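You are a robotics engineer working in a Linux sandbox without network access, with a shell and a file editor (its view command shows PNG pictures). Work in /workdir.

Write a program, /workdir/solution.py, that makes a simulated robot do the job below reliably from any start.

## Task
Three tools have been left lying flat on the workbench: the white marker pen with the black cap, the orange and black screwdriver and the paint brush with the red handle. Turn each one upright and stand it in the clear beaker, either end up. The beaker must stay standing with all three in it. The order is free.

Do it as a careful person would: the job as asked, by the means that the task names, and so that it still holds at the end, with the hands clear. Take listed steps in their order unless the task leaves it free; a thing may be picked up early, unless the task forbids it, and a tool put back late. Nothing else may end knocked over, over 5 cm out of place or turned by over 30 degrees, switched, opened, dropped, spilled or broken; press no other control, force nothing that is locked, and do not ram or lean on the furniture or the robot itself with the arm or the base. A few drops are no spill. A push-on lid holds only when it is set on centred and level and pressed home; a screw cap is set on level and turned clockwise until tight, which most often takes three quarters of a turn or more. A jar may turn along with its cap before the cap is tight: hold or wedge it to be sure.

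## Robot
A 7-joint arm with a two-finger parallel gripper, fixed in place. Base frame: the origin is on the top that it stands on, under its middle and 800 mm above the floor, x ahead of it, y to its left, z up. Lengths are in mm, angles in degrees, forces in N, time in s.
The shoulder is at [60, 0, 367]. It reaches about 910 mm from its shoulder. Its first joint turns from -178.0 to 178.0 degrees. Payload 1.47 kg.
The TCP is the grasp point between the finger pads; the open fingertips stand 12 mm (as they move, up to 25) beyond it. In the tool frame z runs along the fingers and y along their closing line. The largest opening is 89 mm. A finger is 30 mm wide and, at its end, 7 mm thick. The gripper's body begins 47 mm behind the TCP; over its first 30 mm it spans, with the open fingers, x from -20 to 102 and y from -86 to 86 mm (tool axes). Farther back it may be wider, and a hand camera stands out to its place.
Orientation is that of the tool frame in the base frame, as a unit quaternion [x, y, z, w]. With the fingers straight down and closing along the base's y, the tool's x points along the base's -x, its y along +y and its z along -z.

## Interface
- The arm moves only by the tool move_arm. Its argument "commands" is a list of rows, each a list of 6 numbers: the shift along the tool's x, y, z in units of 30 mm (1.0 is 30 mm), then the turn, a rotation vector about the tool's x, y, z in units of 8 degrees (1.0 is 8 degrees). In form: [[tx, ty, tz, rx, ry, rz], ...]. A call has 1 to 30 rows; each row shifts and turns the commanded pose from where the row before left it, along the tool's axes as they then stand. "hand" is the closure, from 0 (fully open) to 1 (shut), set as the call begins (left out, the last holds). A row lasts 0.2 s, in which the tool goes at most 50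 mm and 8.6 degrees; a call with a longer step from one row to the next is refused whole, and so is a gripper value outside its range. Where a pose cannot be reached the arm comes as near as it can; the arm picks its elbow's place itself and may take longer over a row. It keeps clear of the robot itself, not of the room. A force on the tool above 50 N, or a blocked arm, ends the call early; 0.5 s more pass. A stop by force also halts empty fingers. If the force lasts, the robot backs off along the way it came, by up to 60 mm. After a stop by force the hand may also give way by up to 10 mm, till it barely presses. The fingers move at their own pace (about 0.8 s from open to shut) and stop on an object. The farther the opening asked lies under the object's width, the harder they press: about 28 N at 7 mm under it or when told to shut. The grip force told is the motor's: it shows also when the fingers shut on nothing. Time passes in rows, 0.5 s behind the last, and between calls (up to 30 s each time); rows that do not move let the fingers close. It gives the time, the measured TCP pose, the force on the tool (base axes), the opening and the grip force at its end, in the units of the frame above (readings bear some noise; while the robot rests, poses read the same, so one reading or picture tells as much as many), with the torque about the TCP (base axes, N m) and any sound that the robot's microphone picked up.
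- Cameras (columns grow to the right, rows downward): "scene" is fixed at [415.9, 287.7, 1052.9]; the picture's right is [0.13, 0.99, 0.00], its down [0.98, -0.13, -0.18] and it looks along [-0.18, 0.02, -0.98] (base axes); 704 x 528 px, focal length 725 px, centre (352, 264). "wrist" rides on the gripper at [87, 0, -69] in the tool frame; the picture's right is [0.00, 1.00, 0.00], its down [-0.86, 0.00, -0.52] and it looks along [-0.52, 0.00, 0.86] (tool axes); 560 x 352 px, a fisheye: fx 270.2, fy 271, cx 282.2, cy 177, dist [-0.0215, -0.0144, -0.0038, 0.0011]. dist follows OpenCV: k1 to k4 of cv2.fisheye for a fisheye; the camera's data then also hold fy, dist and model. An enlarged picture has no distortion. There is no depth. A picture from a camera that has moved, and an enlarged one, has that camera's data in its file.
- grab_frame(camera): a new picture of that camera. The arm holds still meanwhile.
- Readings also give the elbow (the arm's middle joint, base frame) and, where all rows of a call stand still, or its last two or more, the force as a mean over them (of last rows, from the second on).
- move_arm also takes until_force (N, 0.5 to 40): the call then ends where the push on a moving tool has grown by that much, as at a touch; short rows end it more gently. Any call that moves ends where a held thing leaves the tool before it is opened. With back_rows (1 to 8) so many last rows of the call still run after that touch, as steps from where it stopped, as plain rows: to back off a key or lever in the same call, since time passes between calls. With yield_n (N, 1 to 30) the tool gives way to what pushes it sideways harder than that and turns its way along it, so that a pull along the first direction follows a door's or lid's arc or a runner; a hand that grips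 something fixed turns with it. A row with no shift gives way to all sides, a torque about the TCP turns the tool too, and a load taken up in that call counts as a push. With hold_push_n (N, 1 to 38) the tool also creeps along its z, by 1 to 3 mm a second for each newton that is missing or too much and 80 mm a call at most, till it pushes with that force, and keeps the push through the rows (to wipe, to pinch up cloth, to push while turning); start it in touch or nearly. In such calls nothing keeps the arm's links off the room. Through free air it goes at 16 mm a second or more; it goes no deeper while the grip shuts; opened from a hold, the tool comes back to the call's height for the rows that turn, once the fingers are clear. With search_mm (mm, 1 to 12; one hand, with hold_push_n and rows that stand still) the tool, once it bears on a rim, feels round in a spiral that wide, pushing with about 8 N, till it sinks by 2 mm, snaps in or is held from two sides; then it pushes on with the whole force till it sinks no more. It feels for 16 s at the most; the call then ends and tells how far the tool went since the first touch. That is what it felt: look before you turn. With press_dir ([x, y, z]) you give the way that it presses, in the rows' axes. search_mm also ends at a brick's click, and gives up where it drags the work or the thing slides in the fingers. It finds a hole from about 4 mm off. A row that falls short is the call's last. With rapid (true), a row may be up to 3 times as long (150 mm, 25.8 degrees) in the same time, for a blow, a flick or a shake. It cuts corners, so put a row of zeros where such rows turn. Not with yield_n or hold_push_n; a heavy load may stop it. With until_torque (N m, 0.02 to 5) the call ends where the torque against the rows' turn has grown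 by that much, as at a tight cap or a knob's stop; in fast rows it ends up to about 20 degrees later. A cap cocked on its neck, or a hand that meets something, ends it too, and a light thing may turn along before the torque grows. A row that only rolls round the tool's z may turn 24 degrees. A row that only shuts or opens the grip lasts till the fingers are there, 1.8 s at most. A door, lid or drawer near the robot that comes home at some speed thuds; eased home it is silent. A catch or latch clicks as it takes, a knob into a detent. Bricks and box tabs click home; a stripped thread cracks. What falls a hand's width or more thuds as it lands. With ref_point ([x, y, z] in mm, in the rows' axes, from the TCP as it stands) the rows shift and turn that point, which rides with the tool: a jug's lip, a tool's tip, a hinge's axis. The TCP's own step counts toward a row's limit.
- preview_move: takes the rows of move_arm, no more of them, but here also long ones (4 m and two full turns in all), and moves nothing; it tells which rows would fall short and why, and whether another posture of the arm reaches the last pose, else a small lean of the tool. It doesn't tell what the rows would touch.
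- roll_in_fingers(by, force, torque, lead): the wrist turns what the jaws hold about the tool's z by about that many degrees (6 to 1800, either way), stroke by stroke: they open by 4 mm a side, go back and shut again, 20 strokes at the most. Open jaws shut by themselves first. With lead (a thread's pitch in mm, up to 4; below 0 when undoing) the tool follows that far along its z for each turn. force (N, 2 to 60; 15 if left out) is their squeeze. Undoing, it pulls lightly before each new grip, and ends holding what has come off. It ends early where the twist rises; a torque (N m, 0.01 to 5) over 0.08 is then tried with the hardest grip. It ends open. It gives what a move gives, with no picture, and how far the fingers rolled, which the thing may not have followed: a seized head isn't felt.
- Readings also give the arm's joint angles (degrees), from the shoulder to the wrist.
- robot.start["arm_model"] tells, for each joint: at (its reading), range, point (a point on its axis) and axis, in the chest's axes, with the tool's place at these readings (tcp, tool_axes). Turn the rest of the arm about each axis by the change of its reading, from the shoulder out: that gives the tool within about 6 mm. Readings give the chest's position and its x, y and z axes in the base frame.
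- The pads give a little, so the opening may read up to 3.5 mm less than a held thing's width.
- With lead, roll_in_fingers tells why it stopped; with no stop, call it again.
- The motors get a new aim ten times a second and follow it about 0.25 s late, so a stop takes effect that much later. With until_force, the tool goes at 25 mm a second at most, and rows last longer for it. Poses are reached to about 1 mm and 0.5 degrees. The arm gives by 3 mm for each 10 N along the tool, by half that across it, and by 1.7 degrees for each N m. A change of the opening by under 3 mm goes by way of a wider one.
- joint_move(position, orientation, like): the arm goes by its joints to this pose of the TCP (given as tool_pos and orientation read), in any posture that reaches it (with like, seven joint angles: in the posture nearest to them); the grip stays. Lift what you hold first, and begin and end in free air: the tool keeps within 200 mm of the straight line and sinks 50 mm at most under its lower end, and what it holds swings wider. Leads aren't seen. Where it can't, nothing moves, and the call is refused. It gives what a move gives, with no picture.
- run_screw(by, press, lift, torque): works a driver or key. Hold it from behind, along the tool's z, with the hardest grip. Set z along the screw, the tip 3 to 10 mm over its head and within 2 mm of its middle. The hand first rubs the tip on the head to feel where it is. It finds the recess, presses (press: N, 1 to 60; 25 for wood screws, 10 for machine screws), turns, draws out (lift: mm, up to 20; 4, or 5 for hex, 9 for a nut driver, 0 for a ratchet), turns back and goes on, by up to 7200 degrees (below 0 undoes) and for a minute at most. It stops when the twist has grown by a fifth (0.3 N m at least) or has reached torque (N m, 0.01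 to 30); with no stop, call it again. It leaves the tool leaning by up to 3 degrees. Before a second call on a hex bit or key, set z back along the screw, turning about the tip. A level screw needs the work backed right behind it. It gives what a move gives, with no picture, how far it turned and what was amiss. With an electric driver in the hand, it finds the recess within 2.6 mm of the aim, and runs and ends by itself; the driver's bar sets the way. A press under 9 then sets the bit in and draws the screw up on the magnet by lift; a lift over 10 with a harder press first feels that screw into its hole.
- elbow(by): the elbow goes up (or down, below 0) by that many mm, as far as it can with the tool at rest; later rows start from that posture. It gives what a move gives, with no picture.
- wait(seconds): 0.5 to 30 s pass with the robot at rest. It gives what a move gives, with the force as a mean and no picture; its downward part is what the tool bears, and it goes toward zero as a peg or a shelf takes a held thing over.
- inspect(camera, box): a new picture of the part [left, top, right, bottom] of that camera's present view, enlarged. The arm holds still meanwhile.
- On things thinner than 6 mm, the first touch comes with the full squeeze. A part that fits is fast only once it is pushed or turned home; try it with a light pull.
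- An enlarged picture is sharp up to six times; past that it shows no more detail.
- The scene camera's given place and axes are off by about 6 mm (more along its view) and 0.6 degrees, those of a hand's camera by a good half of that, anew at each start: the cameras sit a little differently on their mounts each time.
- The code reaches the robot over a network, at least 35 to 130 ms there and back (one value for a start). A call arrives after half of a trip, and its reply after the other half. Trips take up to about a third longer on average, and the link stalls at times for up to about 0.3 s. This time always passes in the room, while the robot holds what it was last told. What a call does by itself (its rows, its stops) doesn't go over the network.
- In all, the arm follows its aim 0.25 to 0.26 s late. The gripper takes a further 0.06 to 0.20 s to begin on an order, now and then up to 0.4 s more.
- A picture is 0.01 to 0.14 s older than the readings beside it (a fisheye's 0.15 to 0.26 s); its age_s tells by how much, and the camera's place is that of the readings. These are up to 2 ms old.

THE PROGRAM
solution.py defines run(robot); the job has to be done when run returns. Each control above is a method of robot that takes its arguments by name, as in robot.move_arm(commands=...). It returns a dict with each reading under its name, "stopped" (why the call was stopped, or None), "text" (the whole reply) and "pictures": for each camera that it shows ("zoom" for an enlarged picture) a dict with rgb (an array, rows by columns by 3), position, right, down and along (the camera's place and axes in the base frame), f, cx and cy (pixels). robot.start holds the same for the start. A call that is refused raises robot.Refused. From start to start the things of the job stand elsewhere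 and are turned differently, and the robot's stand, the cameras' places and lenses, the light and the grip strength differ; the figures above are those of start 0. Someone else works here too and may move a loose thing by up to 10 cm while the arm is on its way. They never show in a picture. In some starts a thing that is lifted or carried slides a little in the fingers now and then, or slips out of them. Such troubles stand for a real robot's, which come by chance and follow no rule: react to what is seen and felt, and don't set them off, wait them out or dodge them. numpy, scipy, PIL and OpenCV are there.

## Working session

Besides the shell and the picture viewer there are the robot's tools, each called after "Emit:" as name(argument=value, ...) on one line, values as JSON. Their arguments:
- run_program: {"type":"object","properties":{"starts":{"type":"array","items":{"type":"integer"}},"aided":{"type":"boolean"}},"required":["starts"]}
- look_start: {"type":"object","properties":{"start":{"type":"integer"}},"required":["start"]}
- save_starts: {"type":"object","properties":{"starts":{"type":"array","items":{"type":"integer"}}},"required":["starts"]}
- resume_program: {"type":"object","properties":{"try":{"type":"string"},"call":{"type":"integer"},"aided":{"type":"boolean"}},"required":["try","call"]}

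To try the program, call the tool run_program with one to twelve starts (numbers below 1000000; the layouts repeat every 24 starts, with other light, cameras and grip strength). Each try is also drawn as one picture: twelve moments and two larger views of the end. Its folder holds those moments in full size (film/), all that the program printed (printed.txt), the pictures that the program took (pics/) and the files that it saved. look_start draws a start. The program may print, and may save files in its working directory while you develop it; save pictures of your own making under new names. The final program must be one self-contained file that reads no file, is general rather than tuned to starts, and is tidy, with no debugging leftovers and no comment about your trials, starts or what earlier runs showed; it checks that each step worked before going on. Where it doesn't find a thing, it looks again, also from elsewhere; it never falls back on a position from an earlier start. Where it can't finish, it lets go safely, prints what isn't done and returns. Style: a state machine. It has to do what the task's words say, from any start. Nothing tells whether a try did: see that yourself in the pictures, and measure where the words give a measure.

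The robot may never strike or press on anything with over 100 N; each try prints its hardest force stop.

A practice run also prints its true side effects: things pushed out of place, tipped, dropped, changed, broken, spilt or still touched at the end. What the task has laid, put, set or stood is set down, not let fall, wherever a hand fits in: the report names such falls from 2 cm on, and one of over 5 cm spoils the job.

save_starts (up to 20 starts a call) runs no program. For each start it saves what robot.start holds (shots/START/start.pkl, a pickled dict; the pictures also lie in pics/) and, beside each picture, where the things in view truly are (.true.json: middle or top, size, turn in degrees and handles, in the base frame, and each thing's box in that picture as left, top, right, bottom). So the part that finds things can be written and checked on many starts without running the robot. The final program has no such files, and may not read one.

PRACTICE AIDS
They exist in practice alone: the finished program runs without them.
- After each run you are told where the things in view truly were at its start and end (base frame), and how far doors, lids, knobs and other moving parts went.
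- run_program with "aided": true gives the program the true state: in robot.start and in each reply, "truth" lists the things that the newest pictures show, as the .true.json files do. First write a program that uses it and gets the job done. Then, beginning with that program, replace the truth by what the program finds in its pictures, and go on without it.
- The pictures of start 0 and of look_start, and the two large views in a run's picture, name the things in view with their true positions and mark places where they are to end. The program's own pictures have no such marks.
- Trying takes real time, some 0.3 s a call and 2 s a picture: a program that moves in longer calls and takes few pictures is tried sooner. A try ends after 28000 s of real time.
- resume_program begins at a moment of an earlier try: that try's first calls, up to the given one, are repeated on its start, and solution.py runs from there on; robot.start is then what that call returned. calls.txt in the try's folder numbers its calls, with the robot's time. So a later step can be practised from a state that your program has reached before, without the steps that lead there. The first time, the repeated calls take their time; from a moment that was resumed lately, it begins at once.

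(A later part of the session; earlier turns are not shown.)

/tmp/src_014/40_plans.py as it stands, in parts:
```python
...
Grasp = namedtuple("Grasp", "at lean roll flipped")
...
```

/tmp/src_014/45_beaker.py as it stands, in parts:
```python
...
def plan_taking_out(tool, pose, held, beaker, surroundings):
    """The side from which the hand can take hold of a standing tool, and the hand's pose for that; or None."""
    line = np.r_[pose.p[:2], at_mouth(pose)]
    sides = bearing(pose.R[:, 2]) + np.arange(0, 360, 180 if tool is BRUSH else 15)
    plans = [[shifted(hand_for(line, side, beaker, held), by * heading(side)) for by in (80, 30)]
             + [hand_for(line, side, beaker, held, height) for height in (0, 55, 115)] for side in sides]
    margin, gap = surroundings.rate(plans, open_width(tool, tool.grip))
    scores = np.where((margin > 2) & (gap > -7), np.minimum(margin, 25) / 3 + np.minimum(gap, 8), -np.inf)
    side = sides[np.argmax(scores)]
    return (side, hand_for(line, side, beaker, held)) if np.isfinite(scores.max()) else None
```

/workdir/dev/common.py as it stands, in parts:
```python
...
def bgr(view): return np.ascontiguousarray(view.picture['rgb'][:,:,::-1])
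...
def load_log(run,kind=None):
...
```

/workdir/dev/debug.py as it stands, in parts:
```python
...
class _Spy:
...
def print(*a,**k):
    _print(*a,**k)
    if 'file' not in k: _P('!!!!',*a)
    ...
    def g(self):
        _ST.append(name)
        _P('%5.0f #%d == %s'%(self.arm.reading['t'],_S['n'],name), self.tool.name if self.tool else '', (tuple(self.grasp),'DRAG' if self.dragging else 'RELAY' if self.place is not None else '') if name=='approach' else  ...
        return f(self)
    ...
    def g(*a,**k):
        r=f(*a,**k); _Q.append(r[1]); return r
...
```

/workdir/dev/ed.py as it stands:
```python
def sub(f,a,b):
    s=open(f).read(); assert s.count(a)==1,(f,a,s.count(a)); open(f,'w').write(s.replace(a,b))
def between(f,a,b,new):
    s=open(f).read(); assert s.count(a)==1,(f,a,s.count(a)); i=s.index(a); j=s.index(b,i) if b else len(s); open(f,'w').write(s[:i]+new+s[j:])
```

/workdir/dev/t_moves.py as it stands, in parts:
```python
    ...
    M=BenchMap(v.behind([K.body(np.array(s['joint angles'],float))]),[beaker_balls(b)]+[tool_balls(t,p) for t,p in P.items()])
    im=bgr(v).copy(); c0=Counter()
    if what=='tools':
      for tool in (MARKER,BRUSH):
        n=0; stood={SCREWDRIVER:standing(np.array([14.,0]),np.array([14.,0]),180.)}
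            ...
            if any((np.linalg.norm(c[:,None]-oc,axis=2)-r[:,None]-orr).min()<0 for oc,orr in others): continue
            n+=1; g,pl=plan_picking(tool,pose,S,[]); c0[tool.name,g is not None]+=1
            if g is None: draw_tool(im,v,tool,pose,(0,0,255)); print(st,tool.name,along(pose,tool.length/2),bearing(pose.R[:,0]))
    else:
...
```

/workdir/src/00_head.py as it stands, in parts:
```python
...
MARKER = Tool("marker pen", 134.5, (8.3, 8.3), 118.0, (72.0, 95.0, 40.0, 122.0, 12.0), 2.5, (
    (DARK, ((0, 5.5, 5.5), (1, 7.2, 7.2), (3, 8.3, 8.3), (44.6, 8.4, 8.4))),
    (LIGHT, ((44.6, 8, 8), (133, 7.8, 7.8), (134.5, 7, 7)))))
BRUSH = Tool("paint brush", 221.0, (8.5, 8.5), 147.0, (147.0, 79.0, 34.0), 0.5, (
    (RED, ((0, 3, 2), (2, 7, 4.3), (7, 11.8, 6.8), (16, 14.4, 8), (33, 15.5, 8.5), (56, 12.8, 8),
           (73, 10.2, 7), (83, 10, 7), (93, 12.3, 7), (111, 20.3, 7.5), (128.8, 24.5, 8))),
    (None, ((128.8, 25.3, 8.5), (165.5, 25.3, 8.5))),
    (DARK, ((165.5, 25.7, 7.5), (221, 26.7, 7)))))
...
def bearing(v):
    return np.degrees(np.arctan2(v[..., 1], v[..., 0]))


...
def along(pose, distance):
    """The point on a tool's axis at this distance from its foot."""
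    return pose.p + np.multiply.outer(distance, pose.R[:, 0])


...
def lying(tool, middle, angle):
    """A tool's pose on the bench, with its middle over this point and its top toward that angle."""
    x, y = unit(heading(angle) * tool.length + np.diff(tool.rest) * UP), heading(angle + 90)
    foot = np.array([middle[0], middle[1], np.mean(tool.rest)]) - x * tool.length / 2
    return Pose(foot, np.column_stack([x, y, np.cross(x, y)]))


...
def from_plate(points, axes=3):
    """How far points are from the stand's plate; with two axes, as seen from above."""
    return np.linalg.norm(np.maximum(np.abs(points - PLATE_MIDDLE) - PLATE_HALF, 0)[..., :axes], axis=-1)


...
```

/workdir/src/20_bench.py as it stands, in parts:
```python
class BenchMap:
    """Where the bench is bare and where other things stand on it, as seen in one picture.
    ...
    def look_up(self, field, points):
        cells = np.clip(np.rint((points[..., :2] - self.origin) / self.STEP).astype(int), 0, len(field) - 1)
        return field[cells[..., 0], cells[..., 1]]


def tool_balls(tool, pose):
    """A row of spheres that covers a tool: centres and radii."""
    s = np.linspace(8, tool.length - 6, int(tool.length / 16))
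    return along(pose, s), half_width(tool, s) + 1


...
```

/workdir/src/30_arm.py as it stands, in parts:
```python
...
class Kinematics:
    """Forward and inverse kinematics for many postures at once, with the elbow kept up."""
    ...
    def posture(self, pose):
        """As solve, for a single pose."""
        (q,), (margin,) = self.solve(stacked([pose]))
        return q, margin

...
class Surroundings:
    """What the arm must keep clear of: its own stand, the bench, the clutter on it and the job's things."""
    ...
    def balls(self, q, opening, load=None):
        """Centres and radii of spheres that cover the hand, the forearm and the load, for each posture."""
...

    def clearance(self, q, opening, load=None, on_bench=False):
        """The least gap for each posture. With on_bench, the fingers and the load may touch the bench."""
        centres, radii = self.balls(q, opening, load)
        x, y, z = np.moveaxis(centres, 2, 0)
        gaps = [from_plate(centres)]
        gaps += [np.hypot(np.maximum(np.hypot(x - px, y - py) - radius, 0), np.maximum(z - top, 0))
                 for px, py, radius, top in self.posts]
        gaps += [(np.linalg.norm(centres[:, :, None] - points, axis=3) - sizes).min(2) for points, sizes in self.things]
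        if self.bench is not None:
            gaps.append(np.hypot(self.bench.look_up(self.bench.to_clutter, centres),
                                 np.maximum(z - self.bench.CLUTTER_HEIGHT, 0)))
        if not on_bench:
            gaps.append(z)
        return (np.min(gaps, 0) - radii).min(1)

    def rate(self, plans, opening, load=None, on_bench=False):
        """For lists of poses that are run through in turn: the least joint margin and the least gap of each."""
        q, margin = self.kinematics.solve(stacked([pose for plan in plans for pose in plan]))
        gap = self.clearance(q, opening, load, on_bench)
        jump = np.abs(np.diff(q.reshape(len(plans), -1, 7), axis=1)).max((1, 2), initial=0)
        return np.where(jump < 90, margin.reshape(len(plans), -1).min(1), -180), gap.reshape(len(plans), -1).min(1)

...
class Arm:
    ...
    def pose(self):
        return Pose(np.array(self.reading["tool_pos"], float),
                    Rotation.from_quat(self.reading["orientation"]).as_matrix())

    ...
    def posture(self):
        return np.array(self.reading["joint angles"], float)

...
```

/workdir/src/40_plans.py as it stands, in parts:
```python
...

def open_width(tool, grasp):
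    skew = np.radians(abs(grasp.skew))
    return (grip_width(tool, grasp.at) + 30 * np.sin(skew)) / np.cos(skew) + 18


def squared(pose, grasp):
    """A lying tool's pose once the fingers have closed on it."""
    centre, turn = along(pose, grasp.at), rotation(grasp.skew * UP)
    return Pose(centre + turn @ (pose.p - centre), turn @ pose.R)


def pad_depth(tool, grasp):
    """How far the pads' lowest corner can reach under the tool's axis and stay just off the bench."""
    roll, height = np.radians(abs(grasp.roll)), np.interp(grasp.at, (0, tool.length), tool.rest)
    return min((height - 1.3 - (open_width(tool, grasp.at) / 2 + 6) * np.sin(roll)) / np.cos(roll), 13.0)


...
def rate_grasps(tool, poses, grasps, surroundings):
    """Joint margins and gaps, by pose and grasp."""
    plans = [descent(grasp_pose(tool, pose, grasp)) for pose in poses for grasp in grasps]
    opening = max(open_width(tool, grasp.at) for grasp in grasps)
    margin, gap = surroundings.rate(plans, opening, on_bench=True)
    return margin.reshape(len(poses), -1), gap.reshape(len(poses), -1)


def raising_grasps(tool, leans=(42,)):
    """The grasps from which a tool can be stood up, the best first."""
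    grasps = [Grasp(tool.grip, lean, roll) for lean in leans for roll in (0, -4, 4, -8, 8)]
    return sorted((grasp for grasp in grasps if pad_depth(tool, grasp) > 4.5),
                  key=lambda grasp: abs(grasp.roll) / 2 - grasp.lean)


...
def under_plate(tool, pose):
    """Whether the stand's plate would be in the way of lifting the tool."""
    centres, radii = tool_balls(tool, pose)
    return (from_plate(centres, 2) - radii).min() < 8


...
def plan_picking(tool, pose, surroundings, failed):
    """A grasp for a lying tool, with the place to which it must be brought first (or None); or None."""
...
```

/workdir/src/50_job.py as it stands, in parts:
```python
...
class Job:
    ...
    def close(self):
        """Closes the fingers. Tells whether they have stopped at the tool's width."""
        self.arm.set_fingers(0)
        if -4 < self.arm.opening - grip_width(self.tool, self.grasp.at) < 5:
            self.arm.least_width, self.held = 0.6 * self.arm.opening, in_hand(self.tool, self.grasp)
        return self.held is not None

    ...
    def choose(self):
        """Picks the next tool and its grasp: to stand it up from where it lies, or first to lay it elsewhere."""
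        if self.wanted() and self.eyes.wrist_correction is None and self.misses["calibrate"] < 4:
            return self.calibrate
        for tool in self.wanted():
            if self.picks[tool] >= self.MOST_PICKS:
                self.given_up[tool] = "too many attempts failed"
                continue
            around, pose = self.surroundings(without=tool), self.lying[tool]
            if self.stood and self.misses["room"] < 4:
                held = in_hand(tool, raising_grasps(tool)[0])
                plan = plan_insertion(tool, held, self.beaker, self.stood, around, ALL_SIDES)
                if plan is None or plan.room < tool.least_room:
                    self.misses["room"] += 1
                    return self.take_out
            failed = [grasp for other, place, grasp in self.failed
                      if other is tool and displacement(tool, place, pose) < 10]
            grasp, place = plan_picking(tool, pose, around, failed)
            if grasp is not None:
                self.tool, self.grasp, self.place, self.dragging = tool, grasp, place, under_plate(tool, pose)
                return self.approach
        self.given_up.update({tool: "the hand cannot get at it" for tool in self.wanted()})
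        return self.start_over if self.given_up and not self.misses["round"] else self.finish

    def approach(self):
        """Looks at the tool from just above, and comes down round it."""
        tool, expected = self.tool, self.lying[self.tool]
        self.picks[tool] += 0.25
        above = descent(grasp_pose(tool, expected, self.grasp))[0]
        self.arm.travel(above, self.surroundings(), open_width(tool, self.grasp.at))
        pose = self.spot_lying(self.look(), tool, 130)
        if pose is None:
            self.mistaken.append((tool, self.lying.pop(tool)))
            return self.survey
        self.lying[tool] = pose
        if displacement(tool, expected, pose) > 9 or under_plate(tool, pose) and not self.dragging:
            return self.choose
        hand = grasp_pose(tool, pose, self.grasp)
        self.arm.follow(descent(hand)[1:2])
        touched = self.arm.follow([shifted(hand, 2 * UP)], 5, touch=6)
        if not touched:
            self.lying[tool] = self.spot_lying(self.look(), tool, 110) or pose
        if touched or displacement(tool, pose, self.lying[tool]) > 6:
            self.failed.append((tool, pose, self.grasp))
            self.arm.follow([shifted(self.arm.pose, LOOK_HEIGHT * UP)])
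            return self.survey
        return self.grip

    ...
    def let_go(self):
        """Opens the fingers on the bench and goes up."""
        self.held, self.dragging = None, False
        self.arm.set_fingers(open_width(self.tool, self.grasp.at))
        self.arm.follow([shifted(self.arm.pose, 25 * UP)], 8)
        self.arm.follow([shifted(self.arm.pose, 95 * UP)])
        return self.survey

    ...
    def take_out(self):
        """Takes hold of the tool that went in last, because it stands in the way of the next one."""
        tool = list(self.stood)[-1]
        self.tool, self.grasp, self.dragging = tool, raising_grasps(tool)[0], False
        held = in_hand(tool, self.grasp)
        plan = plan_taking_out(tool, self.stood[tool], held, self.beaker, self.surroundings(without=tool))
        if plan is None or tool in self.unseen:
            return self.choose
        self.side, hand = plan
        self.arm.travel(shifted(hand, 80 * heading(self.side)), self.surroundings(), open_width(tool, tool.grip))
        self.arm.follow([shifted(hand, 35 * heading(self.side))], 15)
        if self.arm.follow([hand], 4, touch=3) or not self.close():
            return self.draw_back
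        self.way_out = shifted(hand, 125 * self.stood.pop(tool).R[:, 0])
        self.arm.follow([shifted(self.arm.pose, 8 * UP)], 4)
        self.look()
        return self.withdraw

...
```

```bash
cd /workdir; python - <<'E'
exec(open('dev/ed.py').read())
f='src/40_plans.py'
sub('src/45_beaker.py',"surroundings.rate(plans, open_width(tool, tool.grip))","surroundings.rate(plans, open_width(tool, raising_grasps(tool)[0]))")
s=open(f).read().replace("open_width(tool, grasp.at)","open_width(tool, grasp)"); open(f,'w').write(s)

f='src/30_arm.py'
between(f,"    def clearance(self","    def rate(",'''    def gaps(self, centres, radii):
        """Each sphere's gap to the nearest thing, the bench apart."""
        x, y, z = np.moveaxis(centres, -1, 0)
        gaps = [from_plate(centres)]
        gaps += [np.hypot(np.maximum(np.hypot(x - px, y - py) - radius, 0), np.maximum(z - top, 0))
                 for px, py, radius, top in self.posts]
        gaps += [(np.linalg.norm(centres[..., None, :] - points, axis=-1) - sizes).min(-1)
                 for points, sizes in self.things]
        if self.bench is not None:
            gaps.append(np.hypot(self.bench.look_up(self.bench.to_clutter, centres),
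                                 np.maximum(z - self.bench.CLUTTER_HEIGHT, 0)))
        return np.min(gaps, 0) - radii

    def clearance(self, q, opening, load=None, on_bench=False):
        """The least gap for each posture. With on_bench, the fingers and the load may touch the bench."""
        centres, radii = self.balls(q, opening, load)
        gaps = self.gaps(centres, radii)
        return (gaps if on_bench else np.minimum(gaps, centres[..., 2] - radii)).min(1)

    def has_room(self, tool, pose):
        """Whether a tool could lie there, clear of everything and well on the bench."""
        inland = self.bench.look_up(self.bench.inland, along(pose, tool.length / 2))
        return inland > 20 and self.gaps(*tool_balls(tool, pose)).min() > 5

''')
f='src/50_job.py'
between(f,"            grasp, place = plan_picking(","                return self.approach",'''            plan = plan_picking(tool, pose, around, failed)
            if plan is not None:
                self.tool, (self.grasp, self.place), self.dragging = tool, plan, under_plate(tool, pose)
''')
sub(f,'''            self.arm.least_width, self.held = 0.6''','''            self.grasp = self.grasp._replace(skew=0)
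            self.arm.least_width, self.held = 0.6''')
s=open(f).read().replace("open_width(tool, self.grasp.at)","open_width(tool, self.grasp)").replace("open_width(self.tool, self.grasp.at)","open_width(self.tool, self.grasp)").replace("open_width(tool, tool.grip)","open_width(tool, self.grasp)"); open(f,'w').write(s)

f='dev/t_moves.py'
sub(f,"g,pl=plan_picking(tool,pose,S,[]); c0[tool.name,g is not None]+=1","g,pl=plan_picking(tool,pose,S,[]) or (None,None); c0[tool.name,g is not None and (g.skew,g.at,pl is None)]+=1")
sub(f,"    im=bgr(v).copy(); c0=Counter()","""    e=load_log(f'runs/013_start{48+st}','bench')[1]; v=e['views'][0]; M=BenchMap(v,e['known'])
    im=bgr(v).copy(); c0=Counter()""")
sub(f,"for tool in (MARKER,BRUSH):","for tool in (BRUSH,):")
sub(f,"print(st,tool.name,along(pose,tool.length/2),bearing(pose.R[:,0]))","print(st,tool.name,along(pose,tool.length/2),bearing(pose.R[:,0]).round(),np.linalg.norm(along(pose,tool.length/2)-K.shoulder).round())")
E
grep -n "open_width" src/*.py | cut -c1-150; python dev/t_moves.py 20 tools
```

```text
src/40_plans.py:14:def open_width(tool, grasp):
src/40_plans.py:28:    return min((height - 1.3 - (open_width(tool, grasp) / 2 + 6) * np.sin(roll)) / np.cos(roll), 13.0)
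src/40_plans.py:57:    opening = max(open_width(tool, grasp) for grasp in grasps)
src/40_plans.py:161:        margin, gap = surroundings.rate(plans, open_width(tool, grasp), load, on_bench=True)
src/45_beaker.py:108:    margin, gap = surroundings.rate(plans, open_width(tool, raising_grasps(tool)[0]))
src/50_job.py:249:        self.arm.travel(above, self.surroundings(), open_width(tool, self.grasp))
src/50_job.py:314:        self.arm.set_fingers(open_width(self.tool, self.grasp))
src/50_job.py:415:        self.arm.travel(shifted(hand, 80 * heading(self.side)), self.surroundings(), open_width(tool, self.grasp))
src/50_job.py:450:        self.arm.follow([shifted(self.arm.pose, 3 * UP)], opening=open_width(self.tool, self.grasp), touch=10)
1 paint brush [599.27 652.41   8.5 ] -82.0 847.0
1 paint brush [620.33 629.79   8.5 ] -79.0 843.0
1 paint brush [623.65 620.85   8.5 ] -65.0 839.0
1 paint brush [596.19 655.24   8.5 ] -64.0 847.0
5 paint brush [578.05 629.34   8.5 ] -33.0 815.0
5 paint brush [592.15 591.21   8.5 ] -42.0 795.0
5 paint brush [562.12 626.48   8.5 ] -35.0 803.0
5 paint brush [553.45 660.24   8.5 ] -28.0 824.0
5 paint brush [608.15 601.18   8.5 ] -36.0 814.0
5 paint brush [583.11 619.5    8.5 ] -33.0 811.0
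9 paint brush [525.1  638.45   8.5 ] -156.0 790.0
9 paint brush [523.24 645.33   8.5 ] -162.0 794.0
9 paint brush [531.73 640.15   8.5 ] -150.0 795.0
Counter({('paint brush', (0, 147.0, False)): 92, ('paint brush', (0, 147.0, True)): 85, ('paint brush', (0, 79.0, False)): 21, ('paint brush', (0, 34.0, False)): 20, ('paint brush', False): 13, ('paint brush', (35, 79.0, False)): 3, ('paint brush', (-35, 79.0, False)): 2, ('paint brush', (-25, 79.0, False)): 2, ('paint brush', (-15, 79.0, False)): 1, ('paint brush', (25, 79.0, False)): 1})
```

View /workdir/dev/t_tools.png

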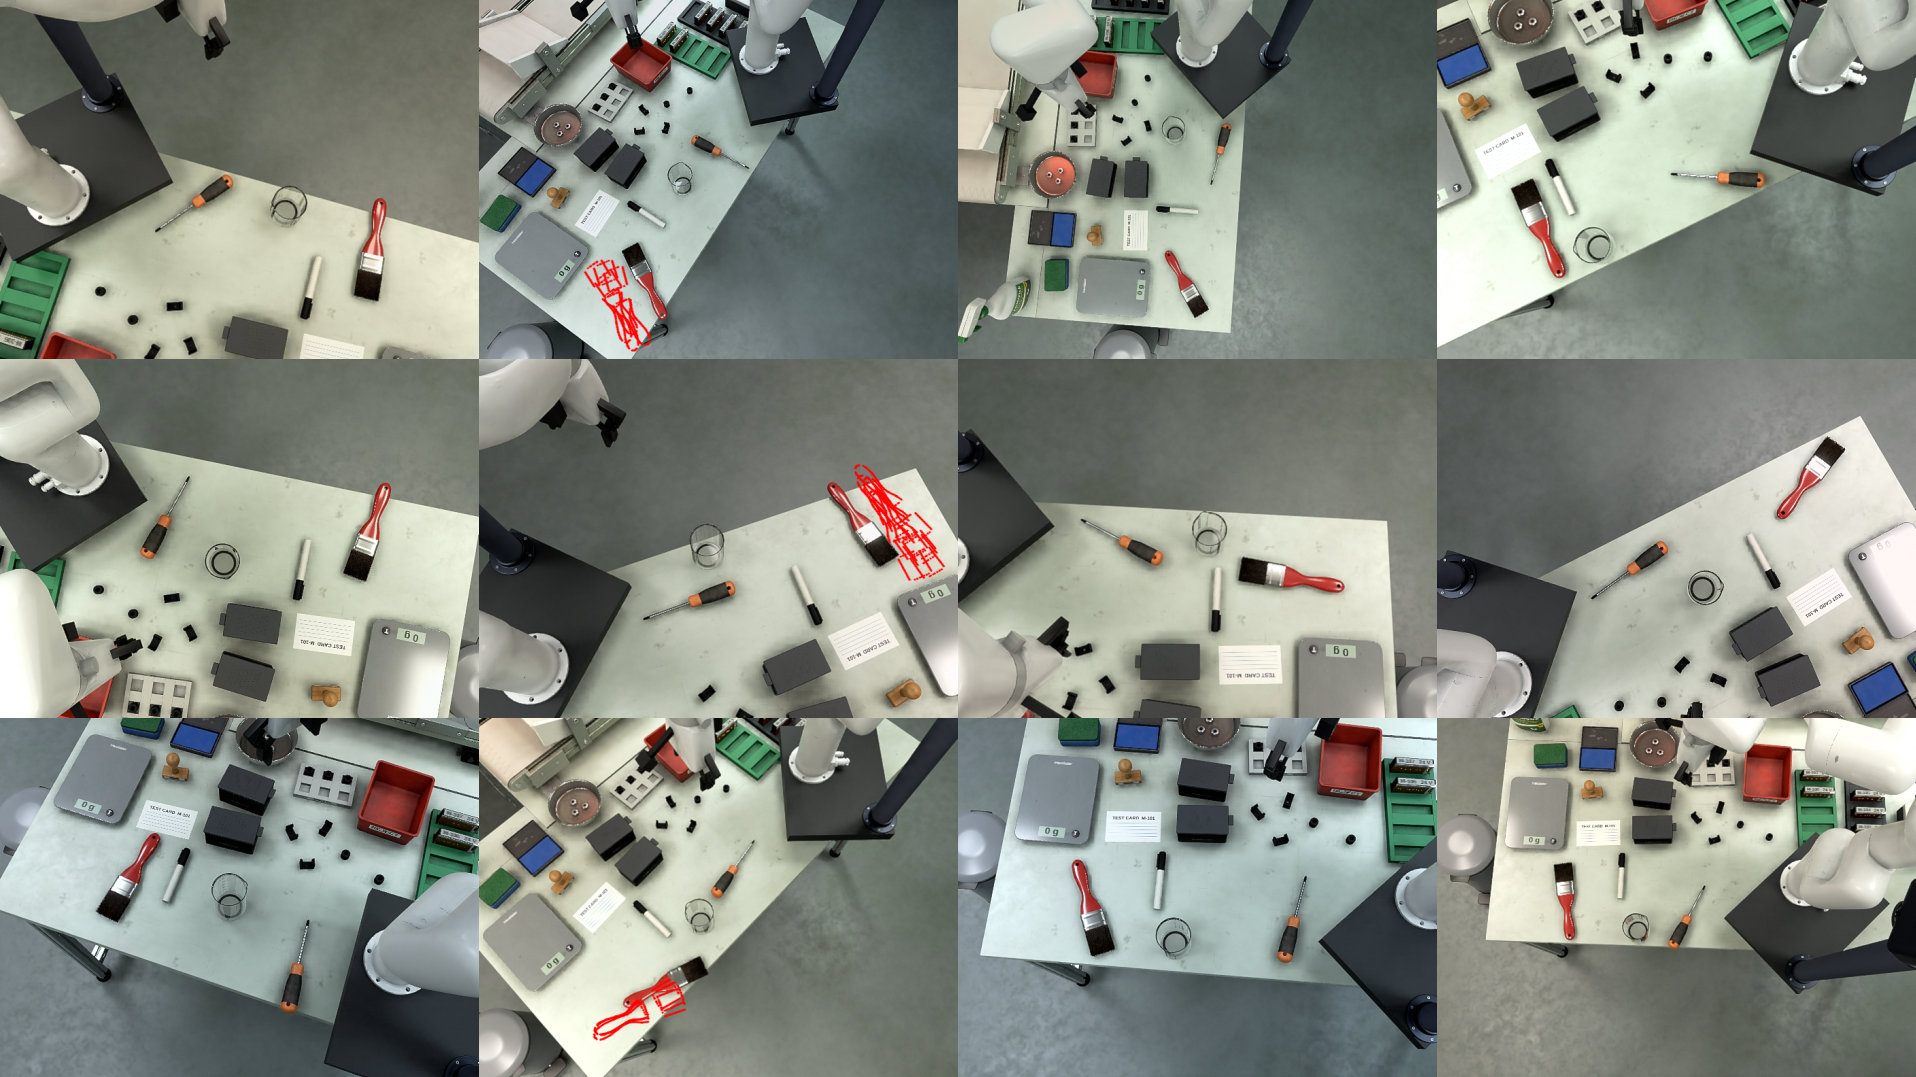

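```bash
cd /workdir; cat > /tmp/a.py <<'E'
exec(open('dev/common.py').read())
for st,c,a in ((9,(525,638),-156),(5,(592,591),-42),(5,(562,626),-35),(1,(620,630),-79)):
    s=pickle.load(open(f'shots/{st}/start.pkl','rb')); K=Kinematics(s)
    e=load_log(f'runs/013_start{48+st}','bench')[1]; v=e['views'][0]; M=BenchMap(v,e['known']); S=Surroundings(K,M)
    pose=lying(BRUSH,c,a); print('---',st,c,a)
    for at in (147,79,34):
      for skew in (0,-35,35):
        G=[Grasp(at,l,0,f,skew) for f in (False,True) for l in (0,25,38,45,52)]
        m,g=rate_grasps(BRUSH,[pose],G,S); sq=squared(pose,G[0])
        print(at,skew,m[0].round(),g[0].round(),'room',M.look_up(M.inland,along(sq,110)).round(),S.gaps(*tool_balls(BRUSH,sq)).min().round())
E
python /tmp/a.py
```

```text
--- 9 (525, 638) -156
147 0 [-180.   20.   12.   13.   17. -180. -180. -180. -180. -180.] [ 12.  -6.  -4.  -4.   1.  14.  81. 121. 138. 143.] room 45.0 17.0
147 -35 [-180. -180. -180. -180. -180. -180. -180. -180. -180. -180.] [ -6. -17. -18. -20. -17.  -9.  25.  51.  65.  78.] room 64.0 9.0
147 35 [-180.    8. -180. -180.  -37. -180. -180. -180. -180. -180.] [ 22.  14.  14.  14.  14.  45. 110. 134. 145. 148.] room 23.0 -3.0
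79 0 [-180. -180.   13.   14.   14. -180. -180. -180. -180. -180.] [ 20.  -4. -15. -20. -20.  20.  92. 128. 134. 130.] room 45.0 17.0
79 -35 [-180. -180. -180. -180. -180. -180. -180. -180. -180. -180.] [ 30.   7.  -4. -11. -15.  28.  58.  78.  90. 102.] room 30.0 -26.0
79 35 [-180. -180.    0.   -8. -180. -180. -180. -180. -180. -180.] [ 40.  -3.  -5.  -3.   1.  40. 122. 146. 147. 144.] room 64.0 36.0
34 0 [-180. -180. -180. -180. -180. -180. -180. -180. -180. -180.] [ 36.  11.  -1.  -5.  -5.  36.  97. 129. 125. 123.] room 45.0 17.0
34 -35 [-180. -180. -180. -180. -180. -180. -180. -180. -180. -180.] [ 46.  20.  13.   9.   5.  46.  73.  92. 103. 114.] room 8.0 -26.0
34 35 [-180. -180. -180. -180. -180. -180. -180. -180. -180. -180.] [ 49.  19.  17.  16.  16.  49. 126. 142. 138. 133.] room 91.0 61.0
--- 5 (592, 591) -42
147 0 [-180. -180. -180. -180. -180. -180. -180. -180. -180. -180.] [107.  74.  53.  45.  39.  31.  78.  97. 104.  95.] room 121.0 66.0
147 -35 [-180. -180. -180. -180. -180. -180. -180. -180. -180. -180.] [84. 69. 48. 34. 16. 53. 77. 83. 92. 99.] room 100.0 48.0
147 35 [-180. -180. -180. -180. -180. -180. -180. -180. -180. -180.] [78. 89. 73. 61. 55. 60. 78. 83. 81. 83.] room 140.0 105.0
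79 0 [-180. -180. -180. -180. -180. -180. -180. -180. -180. -180.] [165. 121.  95.  82.  64.  84. 130. 150. 159. 158.] room 121.0 66.0
79 -35 [-180. -180. -180. -180. -180. -180. -180. -180. -180. -180.] [148. 125.  97.  76.  56. 101. 146. 149. 154. 152.] room 127.0 51.0
79 35 [-180. -180. -180. -180. -180. -180. -180. -180. -180. -180.] [138. 132. 123. 112. 105. 114. 151. 154. 154. 155.] room 104.0 143.0
34 0 [-180. -180. -180. -180. -180. -180. -180. -180. -180. -180.] [205. 157. 126. 108.  91. 120. 165. 185. 196. 193.] room 121.0 66.0
34 -35 [-180. -180. -180. -180.    8. -180. -180. -180. -180. -180.] [183. 161. 114.  96.  82. 138. 179. 184. 188. 175.] room 121.0 58.0
34 35 [-180. -180. -180. -180. -180. -180. -180. -180. -180. -180.] [178. 165. 152. 144. 136. 147. 191. 194. 194. 191.] room 79.0 169.0
--- 5 (562, 626) -35
147 0 [-180. -180. -180. -180. -180. -180. -180. -180. -180. -180.] [142. 107.  85.  77.  69.  68. 113. 133. 138. 135.] room 83.0 111.0
147 -35 [-180. -180. -180. -180. -180. -180. -180. -180. -180. -180.] [134. 107.  79.  64.  47.  72. 123. 120. 124. 130.] room 87.0 91.0
147 35 [-180. -180. -180. -180. -180. -180. -180. -180. -180. -180.] [104. 118.  96.  89.  80. 104. 118. 121. 125. 127.] room 95.0 149.0
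79 0 [-180. -180. -180. -180. -180. -180. -180. -180. -180. -180.] [203. 156. 129. 111.  96. 125. 168. 187. 197. 197.] room 83.0 111.0
79 -35 [-180. -180. -180. -180. -180. -180. -180. -180. -180. -180.] [191. 161. 121. 102.  80. 132. 179. 187. 190. 187.] room 82.0 87.0
79 35 [-180. -180. -180. -180. -180. -180. -180. -180. -180. -180.] [170. 165. 151. 140. 132. 158. 189. 197. 199. 194.] room 74.0 189.0
34 0 [-180. -180. -180. -180. -180. -180. -180. -180. -180. -180.] [243. 180. 147. 128. 105. 163. 202. 222. 233. 237.] room 83.0 111.0
34 -35 [-180. -180. -180. -180. -180. -180. -180. -180. -180. -180.] [229. 181. 140. 106.  95. 173. 213. 219. 223. 211.] room 81.0 92.0
34 35 [-180. -180. -180. -180. -180. -180. -180. -180. -180. -180.] [212. 199. 180. 170. 164. 192. 230. 236. 234. 222.] room 62.0 213.0
--- 1 (620, 630) -79
147 0 [-180. -180. -180. -180. -180. -180. -180. -180. -180. -180.] [ 90. 122.  84.  65.  48. 117. 120. 129. 122. 110.] room 122.0 47.0
147 -35 [-180. -180.   11.    6.    5. -180. -180. -180. -180. -180.] [116. 108.  80.  84. 101. 120. 111.  84.  79.  80.] room 108.0 6.0
147 35 [-180. -180. -180. -180. -180. -180. -180. -180. -180. -180.] [110. 132. 116. 100.  82. 146. 129. 126. 127. 128.] room 121.0 12.0
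79 0 [-180. -180. -180. -180. -180. -180. -180. -180. -180. -180.] [ 67.  86.  96.  82.  67. 139. 154. 164. 158. 153.] room 122.0 47.0
79 -35 [-180. -180. -180. -180. -180. -180. -180. -180. -180. -180.] [ 81.  72.  64.  60.  57. 118. 153. 134. 132. 130.] room 112.0 34.0
79 35 [-180. -180. -180. -180. -180. -180. -180. -180. -180. -180.] [ 90. 121. 122. 110.  93. 109.  98. 101. 106. 112.] room 104.0 17.0
34 0 [-180. -180. -180. -180. -180. -180. -180. -180. -180. -180.] [ 59.  70.  61.  62.  62. 115. 151. 165. 175. 174.] room 122.0 47.0
34 -35 [-180. -180. -180. -180. -180. -180. -180. -180. -180. -180.] [ 65.  37.  36.  36.  33. 106. 172. 155. 151. 150.] room 93.0 55.0
34 35 [-180. -180. -180. -180. -180. -180. -180. -180. -180. -180.] [ 83.  94.  96.  96.  99.  86.  83.  88.  94. 103.] room 79.0 33.0
```

```bash
cd /workdir && ls && wc -l src/*.py && cat dev/mk.sh && cat dev/debug.py
```

```text
dev
pics
runs
shots
solution.py
src
start0
  145 src/00_head.py
  373 src/10_vision.py
   43 src/15_eyes.py
   59 src/20_bench.py
  288 src/30_arm.py
  197 src/40_plans.py
  112 src/45_beaker.py
  506 src/50_job.py
 1723 total
cd /workdir; cat src/*.py dev/debug.py > solution.py; python -c "import solution"


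# ================= development wrapper =================
import pickle as _pk, time as _time
np.set_printoptions(linewidth=200,suppress=True,precision=1)
_TN={'screwdriver':'cross screwdriver','marker pen':'marker pen','paint brush':'grease brush'}
_LOG=[]; _S={'truth':None,'n':0,'job':None}
import os as _os
_K=int(_os.getcwd().split('start')[-1]) if 'start' in _os.getcwd() else 0
_DROP={1200:[('screwdriver','carry',1)],1201:[('marker pen','carry',1)],1202:[('paint brush','carry',1)],
 1203:[('screwdriver','aim',1)],1204:[('marker pen','aim',1)],1205:[('paint brush','aim',1)],
 1206:[('screwdriver','insert',1),('marker pen','insert',1)],1207:[('marker pen','carry',.5),('paint brush','carry',.5)]}.get(_K,[])
class _Spy:
    def __init__(s,robot): s._r=robot; s.start=robot.start; s.Refused=robot.Refused
    def __getattr__(s,name):
        f=getattr(s._r,name)
        def call(**kw):
            job=_S['job']
            if name=='move_arm' and _DROP and _ST[-1]==_DROP[0][1] and job.tool.name==_DROP[0][0] and job.held is not None:
                rows=kw['commands']; k=max(1,int(len(rows)*_DROP.pop(0)[2])); _P('      FORCED DROP')
                f(**dict(kw,commands=rows[:k])); f(commands=[[0]*6]*4,hand=max(0,1-(job.arm.opening+14)/89))
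                kw=dict(commands=[[0]*6]*5,hand=1.0)
            r=f(**kw); _S['n']+=1
            if r.get('truth') is not None: _S['truth']=r['truth']
            if r.get('stopped'): _P('      [stop] #%d'%_S['n'],name,r['stopped'][:60] if 'as much as' in r['stopped'] else r['stopped'],'F',r.get('force'),'z',r['tool_pos'][2],'w',r['gripper_width'])
            if 'hear' in r.get('text','') or 'sound' in r.get('text',''): _P('      [sound]',[l for l in r['text'].split('\n') if 'sound' in l or 'hear' in l])
            for p in r.get('pictures',{}).values(): p['truth']=r.get('truth'); p['n']=_S['n']
            return r
        return call
_F=[]
def _P(*a):
    if not _F: _F.append(open('trace.txt','w'))
    print(*a,file=_F[0],flush=True)
_print=print
def print(*a,**k):
    _print(*a,**k)
    if 'file' not in k: _P('!!!!',*a)
def _true(view,name):
    return next((a for a in view.picture.get('truth') or [] if a['name']==name),None)
def _terr(view,tool,pose):
    t=_true(view,_TN[tool.name])
    if t is None: return ''
    c=along(pose,{MARKER:75.5,SCREWDRIVER:104,BRUSH:114}[tool]); tilt=np.degrees(np.arcsin(np.clip(pose.R[2,0],-1,1)))
    return 'err %s tilt %.1f (true %s)'%(c-np.array(t['centre']),tilt,t['tilt']-90 if tool is MARKER else t['tilt'])
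def _slim(v): return dict(picture={k:x for k,x in v.picture.items() if k!='rgb'},camera=tuple(v.camera),blockers=v.blockers)
_ST=[]
def _wrap_state(name):
    f=getattr(Job,name)
    def g(self):
        _ST.append(name)
        _P('%5.0f #%d == %s'%(self.arm.reading['t'],_S['n'],name), self.tool.name if self.tool else '', (tuple(self.grasp),'DRAG' if self.dragging else 'RELAY' if self.place is not None else '') if name=='approach' else 'line %s rest %s'%(self.insertion.line,self.insertion.way[-1]) if name=='aim' else '')
        return f(self)
    g.__name__=name; setattr(Job,name,g)
for _n in 'survey search calibrate choose approach grip drag lay_down put_back let_go carry carry_again aim insert withdraw release draw_back take_out check after_drop after_slide after_block start_over give_up finish report'.split():
    if hasattr(Job,_n): _wrap_state(_n)
_Q=[]
def _keep(name):
    f=globals()[name]
    def g(*a,**k):
        r=f(*a,**k); _Q.append(r[1]); return r
    globals()[name]=g
_keep('fit_lying'); _keep('fit_beaker')
def _qs():
    s='q %.2f/%d last %.2f'%(max(_Q) if _Q else -1,len(_Q),_Q[-1] if _Q else -1); _Q.clear(); return s
_sb=Job.spot_beaker
def _spot_beaker(self,view,*a):
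    _Q.clear(); prior=self.beaker; r=_sb(self,view,*a); t=_true(view,'lab beaker')
    _P('      beaker',r if r is None else r[:2],_qs(),'' if t is None or r is None else 'err %s'%(r[:2]-t['centre'][:2]-2*heading(float(t['yaw']))[:2]))
    _LOG.append(dict(kind='beaker',views=[_slim(view)],prior=prior,result=r,stood={t.name:tuple(p) for t,p in self.stood.items()})); return r
Job.spot_beaker=_spot_beaker
_sl=Job.spot_lying
def _spot_lying(self,view,tool,*a):
    _Q.clear(); prior=self.lying.get(tool); r=_sl(self,view,tool,*a)
    _P('      lying',tool.name,None if r is None else (r.p[:2],round(float(bearing(r.R[:,0])))),_qs(),'' if r is None else _terr(view,tool,r))
    _LOG.append(dict(kind='lying',tool=tool.name,views=[_slim(view)],prior=prior and tuple(prior),result=r and tuple(r))); return r
Job.spot_lying=_spot_lying
_fh=find_held
def find_held(view,tool,gripped,prior,grip):
    pose,q=_fh(view,tool,gripped,prior,grip); d=compose(inverse(gripped),pose)
    _P('      held q %.2f'%q,'foot moved',d.p,'turn',Rotation.from_matrix(d.R).as_rotvec(degrees=True),_terr(view,tool,pose))
    _LOG.append(dict(kind='held',tool=tool.name,views=[_slim(view)],gripped=tuple(gripped),prior=tuple(prior),result=tuple(pose),grip=grip)); return pose,q
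_pi=plan_insertion
def plan_insertion(tool,held,beaker,contents,sur,sides):
    r=_pi(tool,held,beaker,contents,sur,sides); _P('      plan',tool.name,None if r is None else 'side %.0f room %.1f'%(r.side,r.room)); return r
_rt=Surroundings.route
def _route(self,start,goal,opening,load=None):
    w=_rt(self,start,goal,opening,load)
    if w is None: _LOG.append(dict(kind='route',views=[],start=start,goal=goal,opening=opening,load=load,things=self.things,posts=self.posts))
    elif load is not None:
        c=np.array([p.p+p.R@load[0].mean(0) for p in w]); _P('      route: top %.0f'%c[:,2].max(),'inland %.0f'%self.bench.look_up(self.bench.inland,c).min(),'turn',np.abs(goal-start).max().round())
    return w
Surroundings.route=_route
_fs=find_standing
def find_standing(views,tool,beaker,expected):
    pose,q=_fs(views,tool,beaker,expected)
    _P('      standing',tool.name,'q %.2f'%q,'foot',pose.p,'mouth',at_mouth(pose),'was',expected.p[:2],at_mouth(expected),_terr(views[-1],tool,shifted(pose,beaker)))
    _LOG.append(dict(kind='standing',tool=tool.name,views=[_slim(v) for v in views],beaker=beaker,prior=tuple(expected),result=tuple(pose))); return pose,q
_bm=BenchMap.__init__
def _bench(self,view,known):
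    _bm(self,view,known); _LOG.append(dict(kind='bench',views=[_slim(view)],known=known))
BenchMap.__init__=_bench
_ec=Eyes.calibrate
def _calibrate(self,views,centres):
    r=_ec(self,views,centres); t=_true(views[-1],'lab beaker')
    _P('      calibrated',r,None if r is None else (self.wrist_correction.p,np.round(Rotation.from_matrix(self.wrist_correction.R).as_rotvec(degrees=True),2).tolist()),'' if t is None or r is None else 'err %s'%(r[:2]-t['centre'][:2]-2*heading(float(t['yaw']))[:2]))
    _LOG.append(dict(kind='calibrate',views=[_slim(v) for v in views],centres=centres,result=r)); return r
Eyes.calibrate=_calibrate
_PRE={'on':1300<=_K<1400,'target':None}
_ch=Job.choose
def _choose(self):
    if not _PRE['on'] or self.eyes.wrist_correction is None: return _ch(self)
    rng=np.random.default_rng(_K); tool=SCREWDRIVER; p0=self.lying[tool]; S=self.surroundings(without=tool); M=self.bench; found=[]
    for _ in range(3000):
        pose=lying(tool,along(p0,102)+rng.uniform(60,105)*heading(rng.uniform(0,360)),bearing(p0.R[:,0])+rng.uniform(-10,10)); c,r=tool_balls(tool,pose)
        n=(from_plate(c,2)==0).sum()
        if n<2 or (np.linalg.norm((c-self.beaker)[:,:2],axis=1)-r-33).min()<0: continue
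        if M.look_up(M.inland,c[1:8]).min()<-15 or np.linalg.norm(c[:,:2],axis=1).min()<125: continue
        plan=plan_dragging(tool,pose,S,[])
        if plan is None: continue
        (m,),(g,)=rate_grasps(tool,[p0],[plan[0]],S)
        if m[0]>0 and g[0]>0: found.append((n,pose,plan))
        if len(found)>3: break
    if not found: _PRE['on']=False; _P('      NO PRELUDE'); return _ch(self)
    n,_PRE['target'],(self.grasp,self.place)=max(found,key=lambda f:f[0]); self.tool=tool
    _P('      PRELUDE balls under',n,_PRE['target'].p,bearing(_PRE['target'].R[:,0]))
    return self.approach
_choose.__name__='choose'; Job.choose=_choose
_lg=Job.let_go
def _let_go(self):
    if _PRE['on'] and self.held is not None:
        _PRE['on']=False; hand=grasp_pose(self.tool,_PRE['target'],self.grasp)
        self.arm.follow([shifted(self.arm.pose,3*UP),shifted(hand,3*UP),shifted(hand,UP)],6); self.lying.pop(self.tool); _P('      PRELUDE done')
    return _lg(self)
_let_go.__name__='let_go'; Job.let_go=_let_go
_ca=Job.carry
def _carry(self):
    if 1300<=_K<1400:
        if self.tool is SCREWDRIVER: _P('      SCREWDRIVER GOT')
        else: _P('      SCREWDRIVER SKIPPED')
        return None
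    return _ca(self)
_carry.__name__='carry'; Job.carry=_carry
def run(robot):
    _S['job']=Job(_Spy(robot))
    try: _S['job'].run()
    finally:
        _pk.dump(_LOG,open('log.pkl','wb')); _print(dict(Counter(_ST)),_S['n'],'calls')
```

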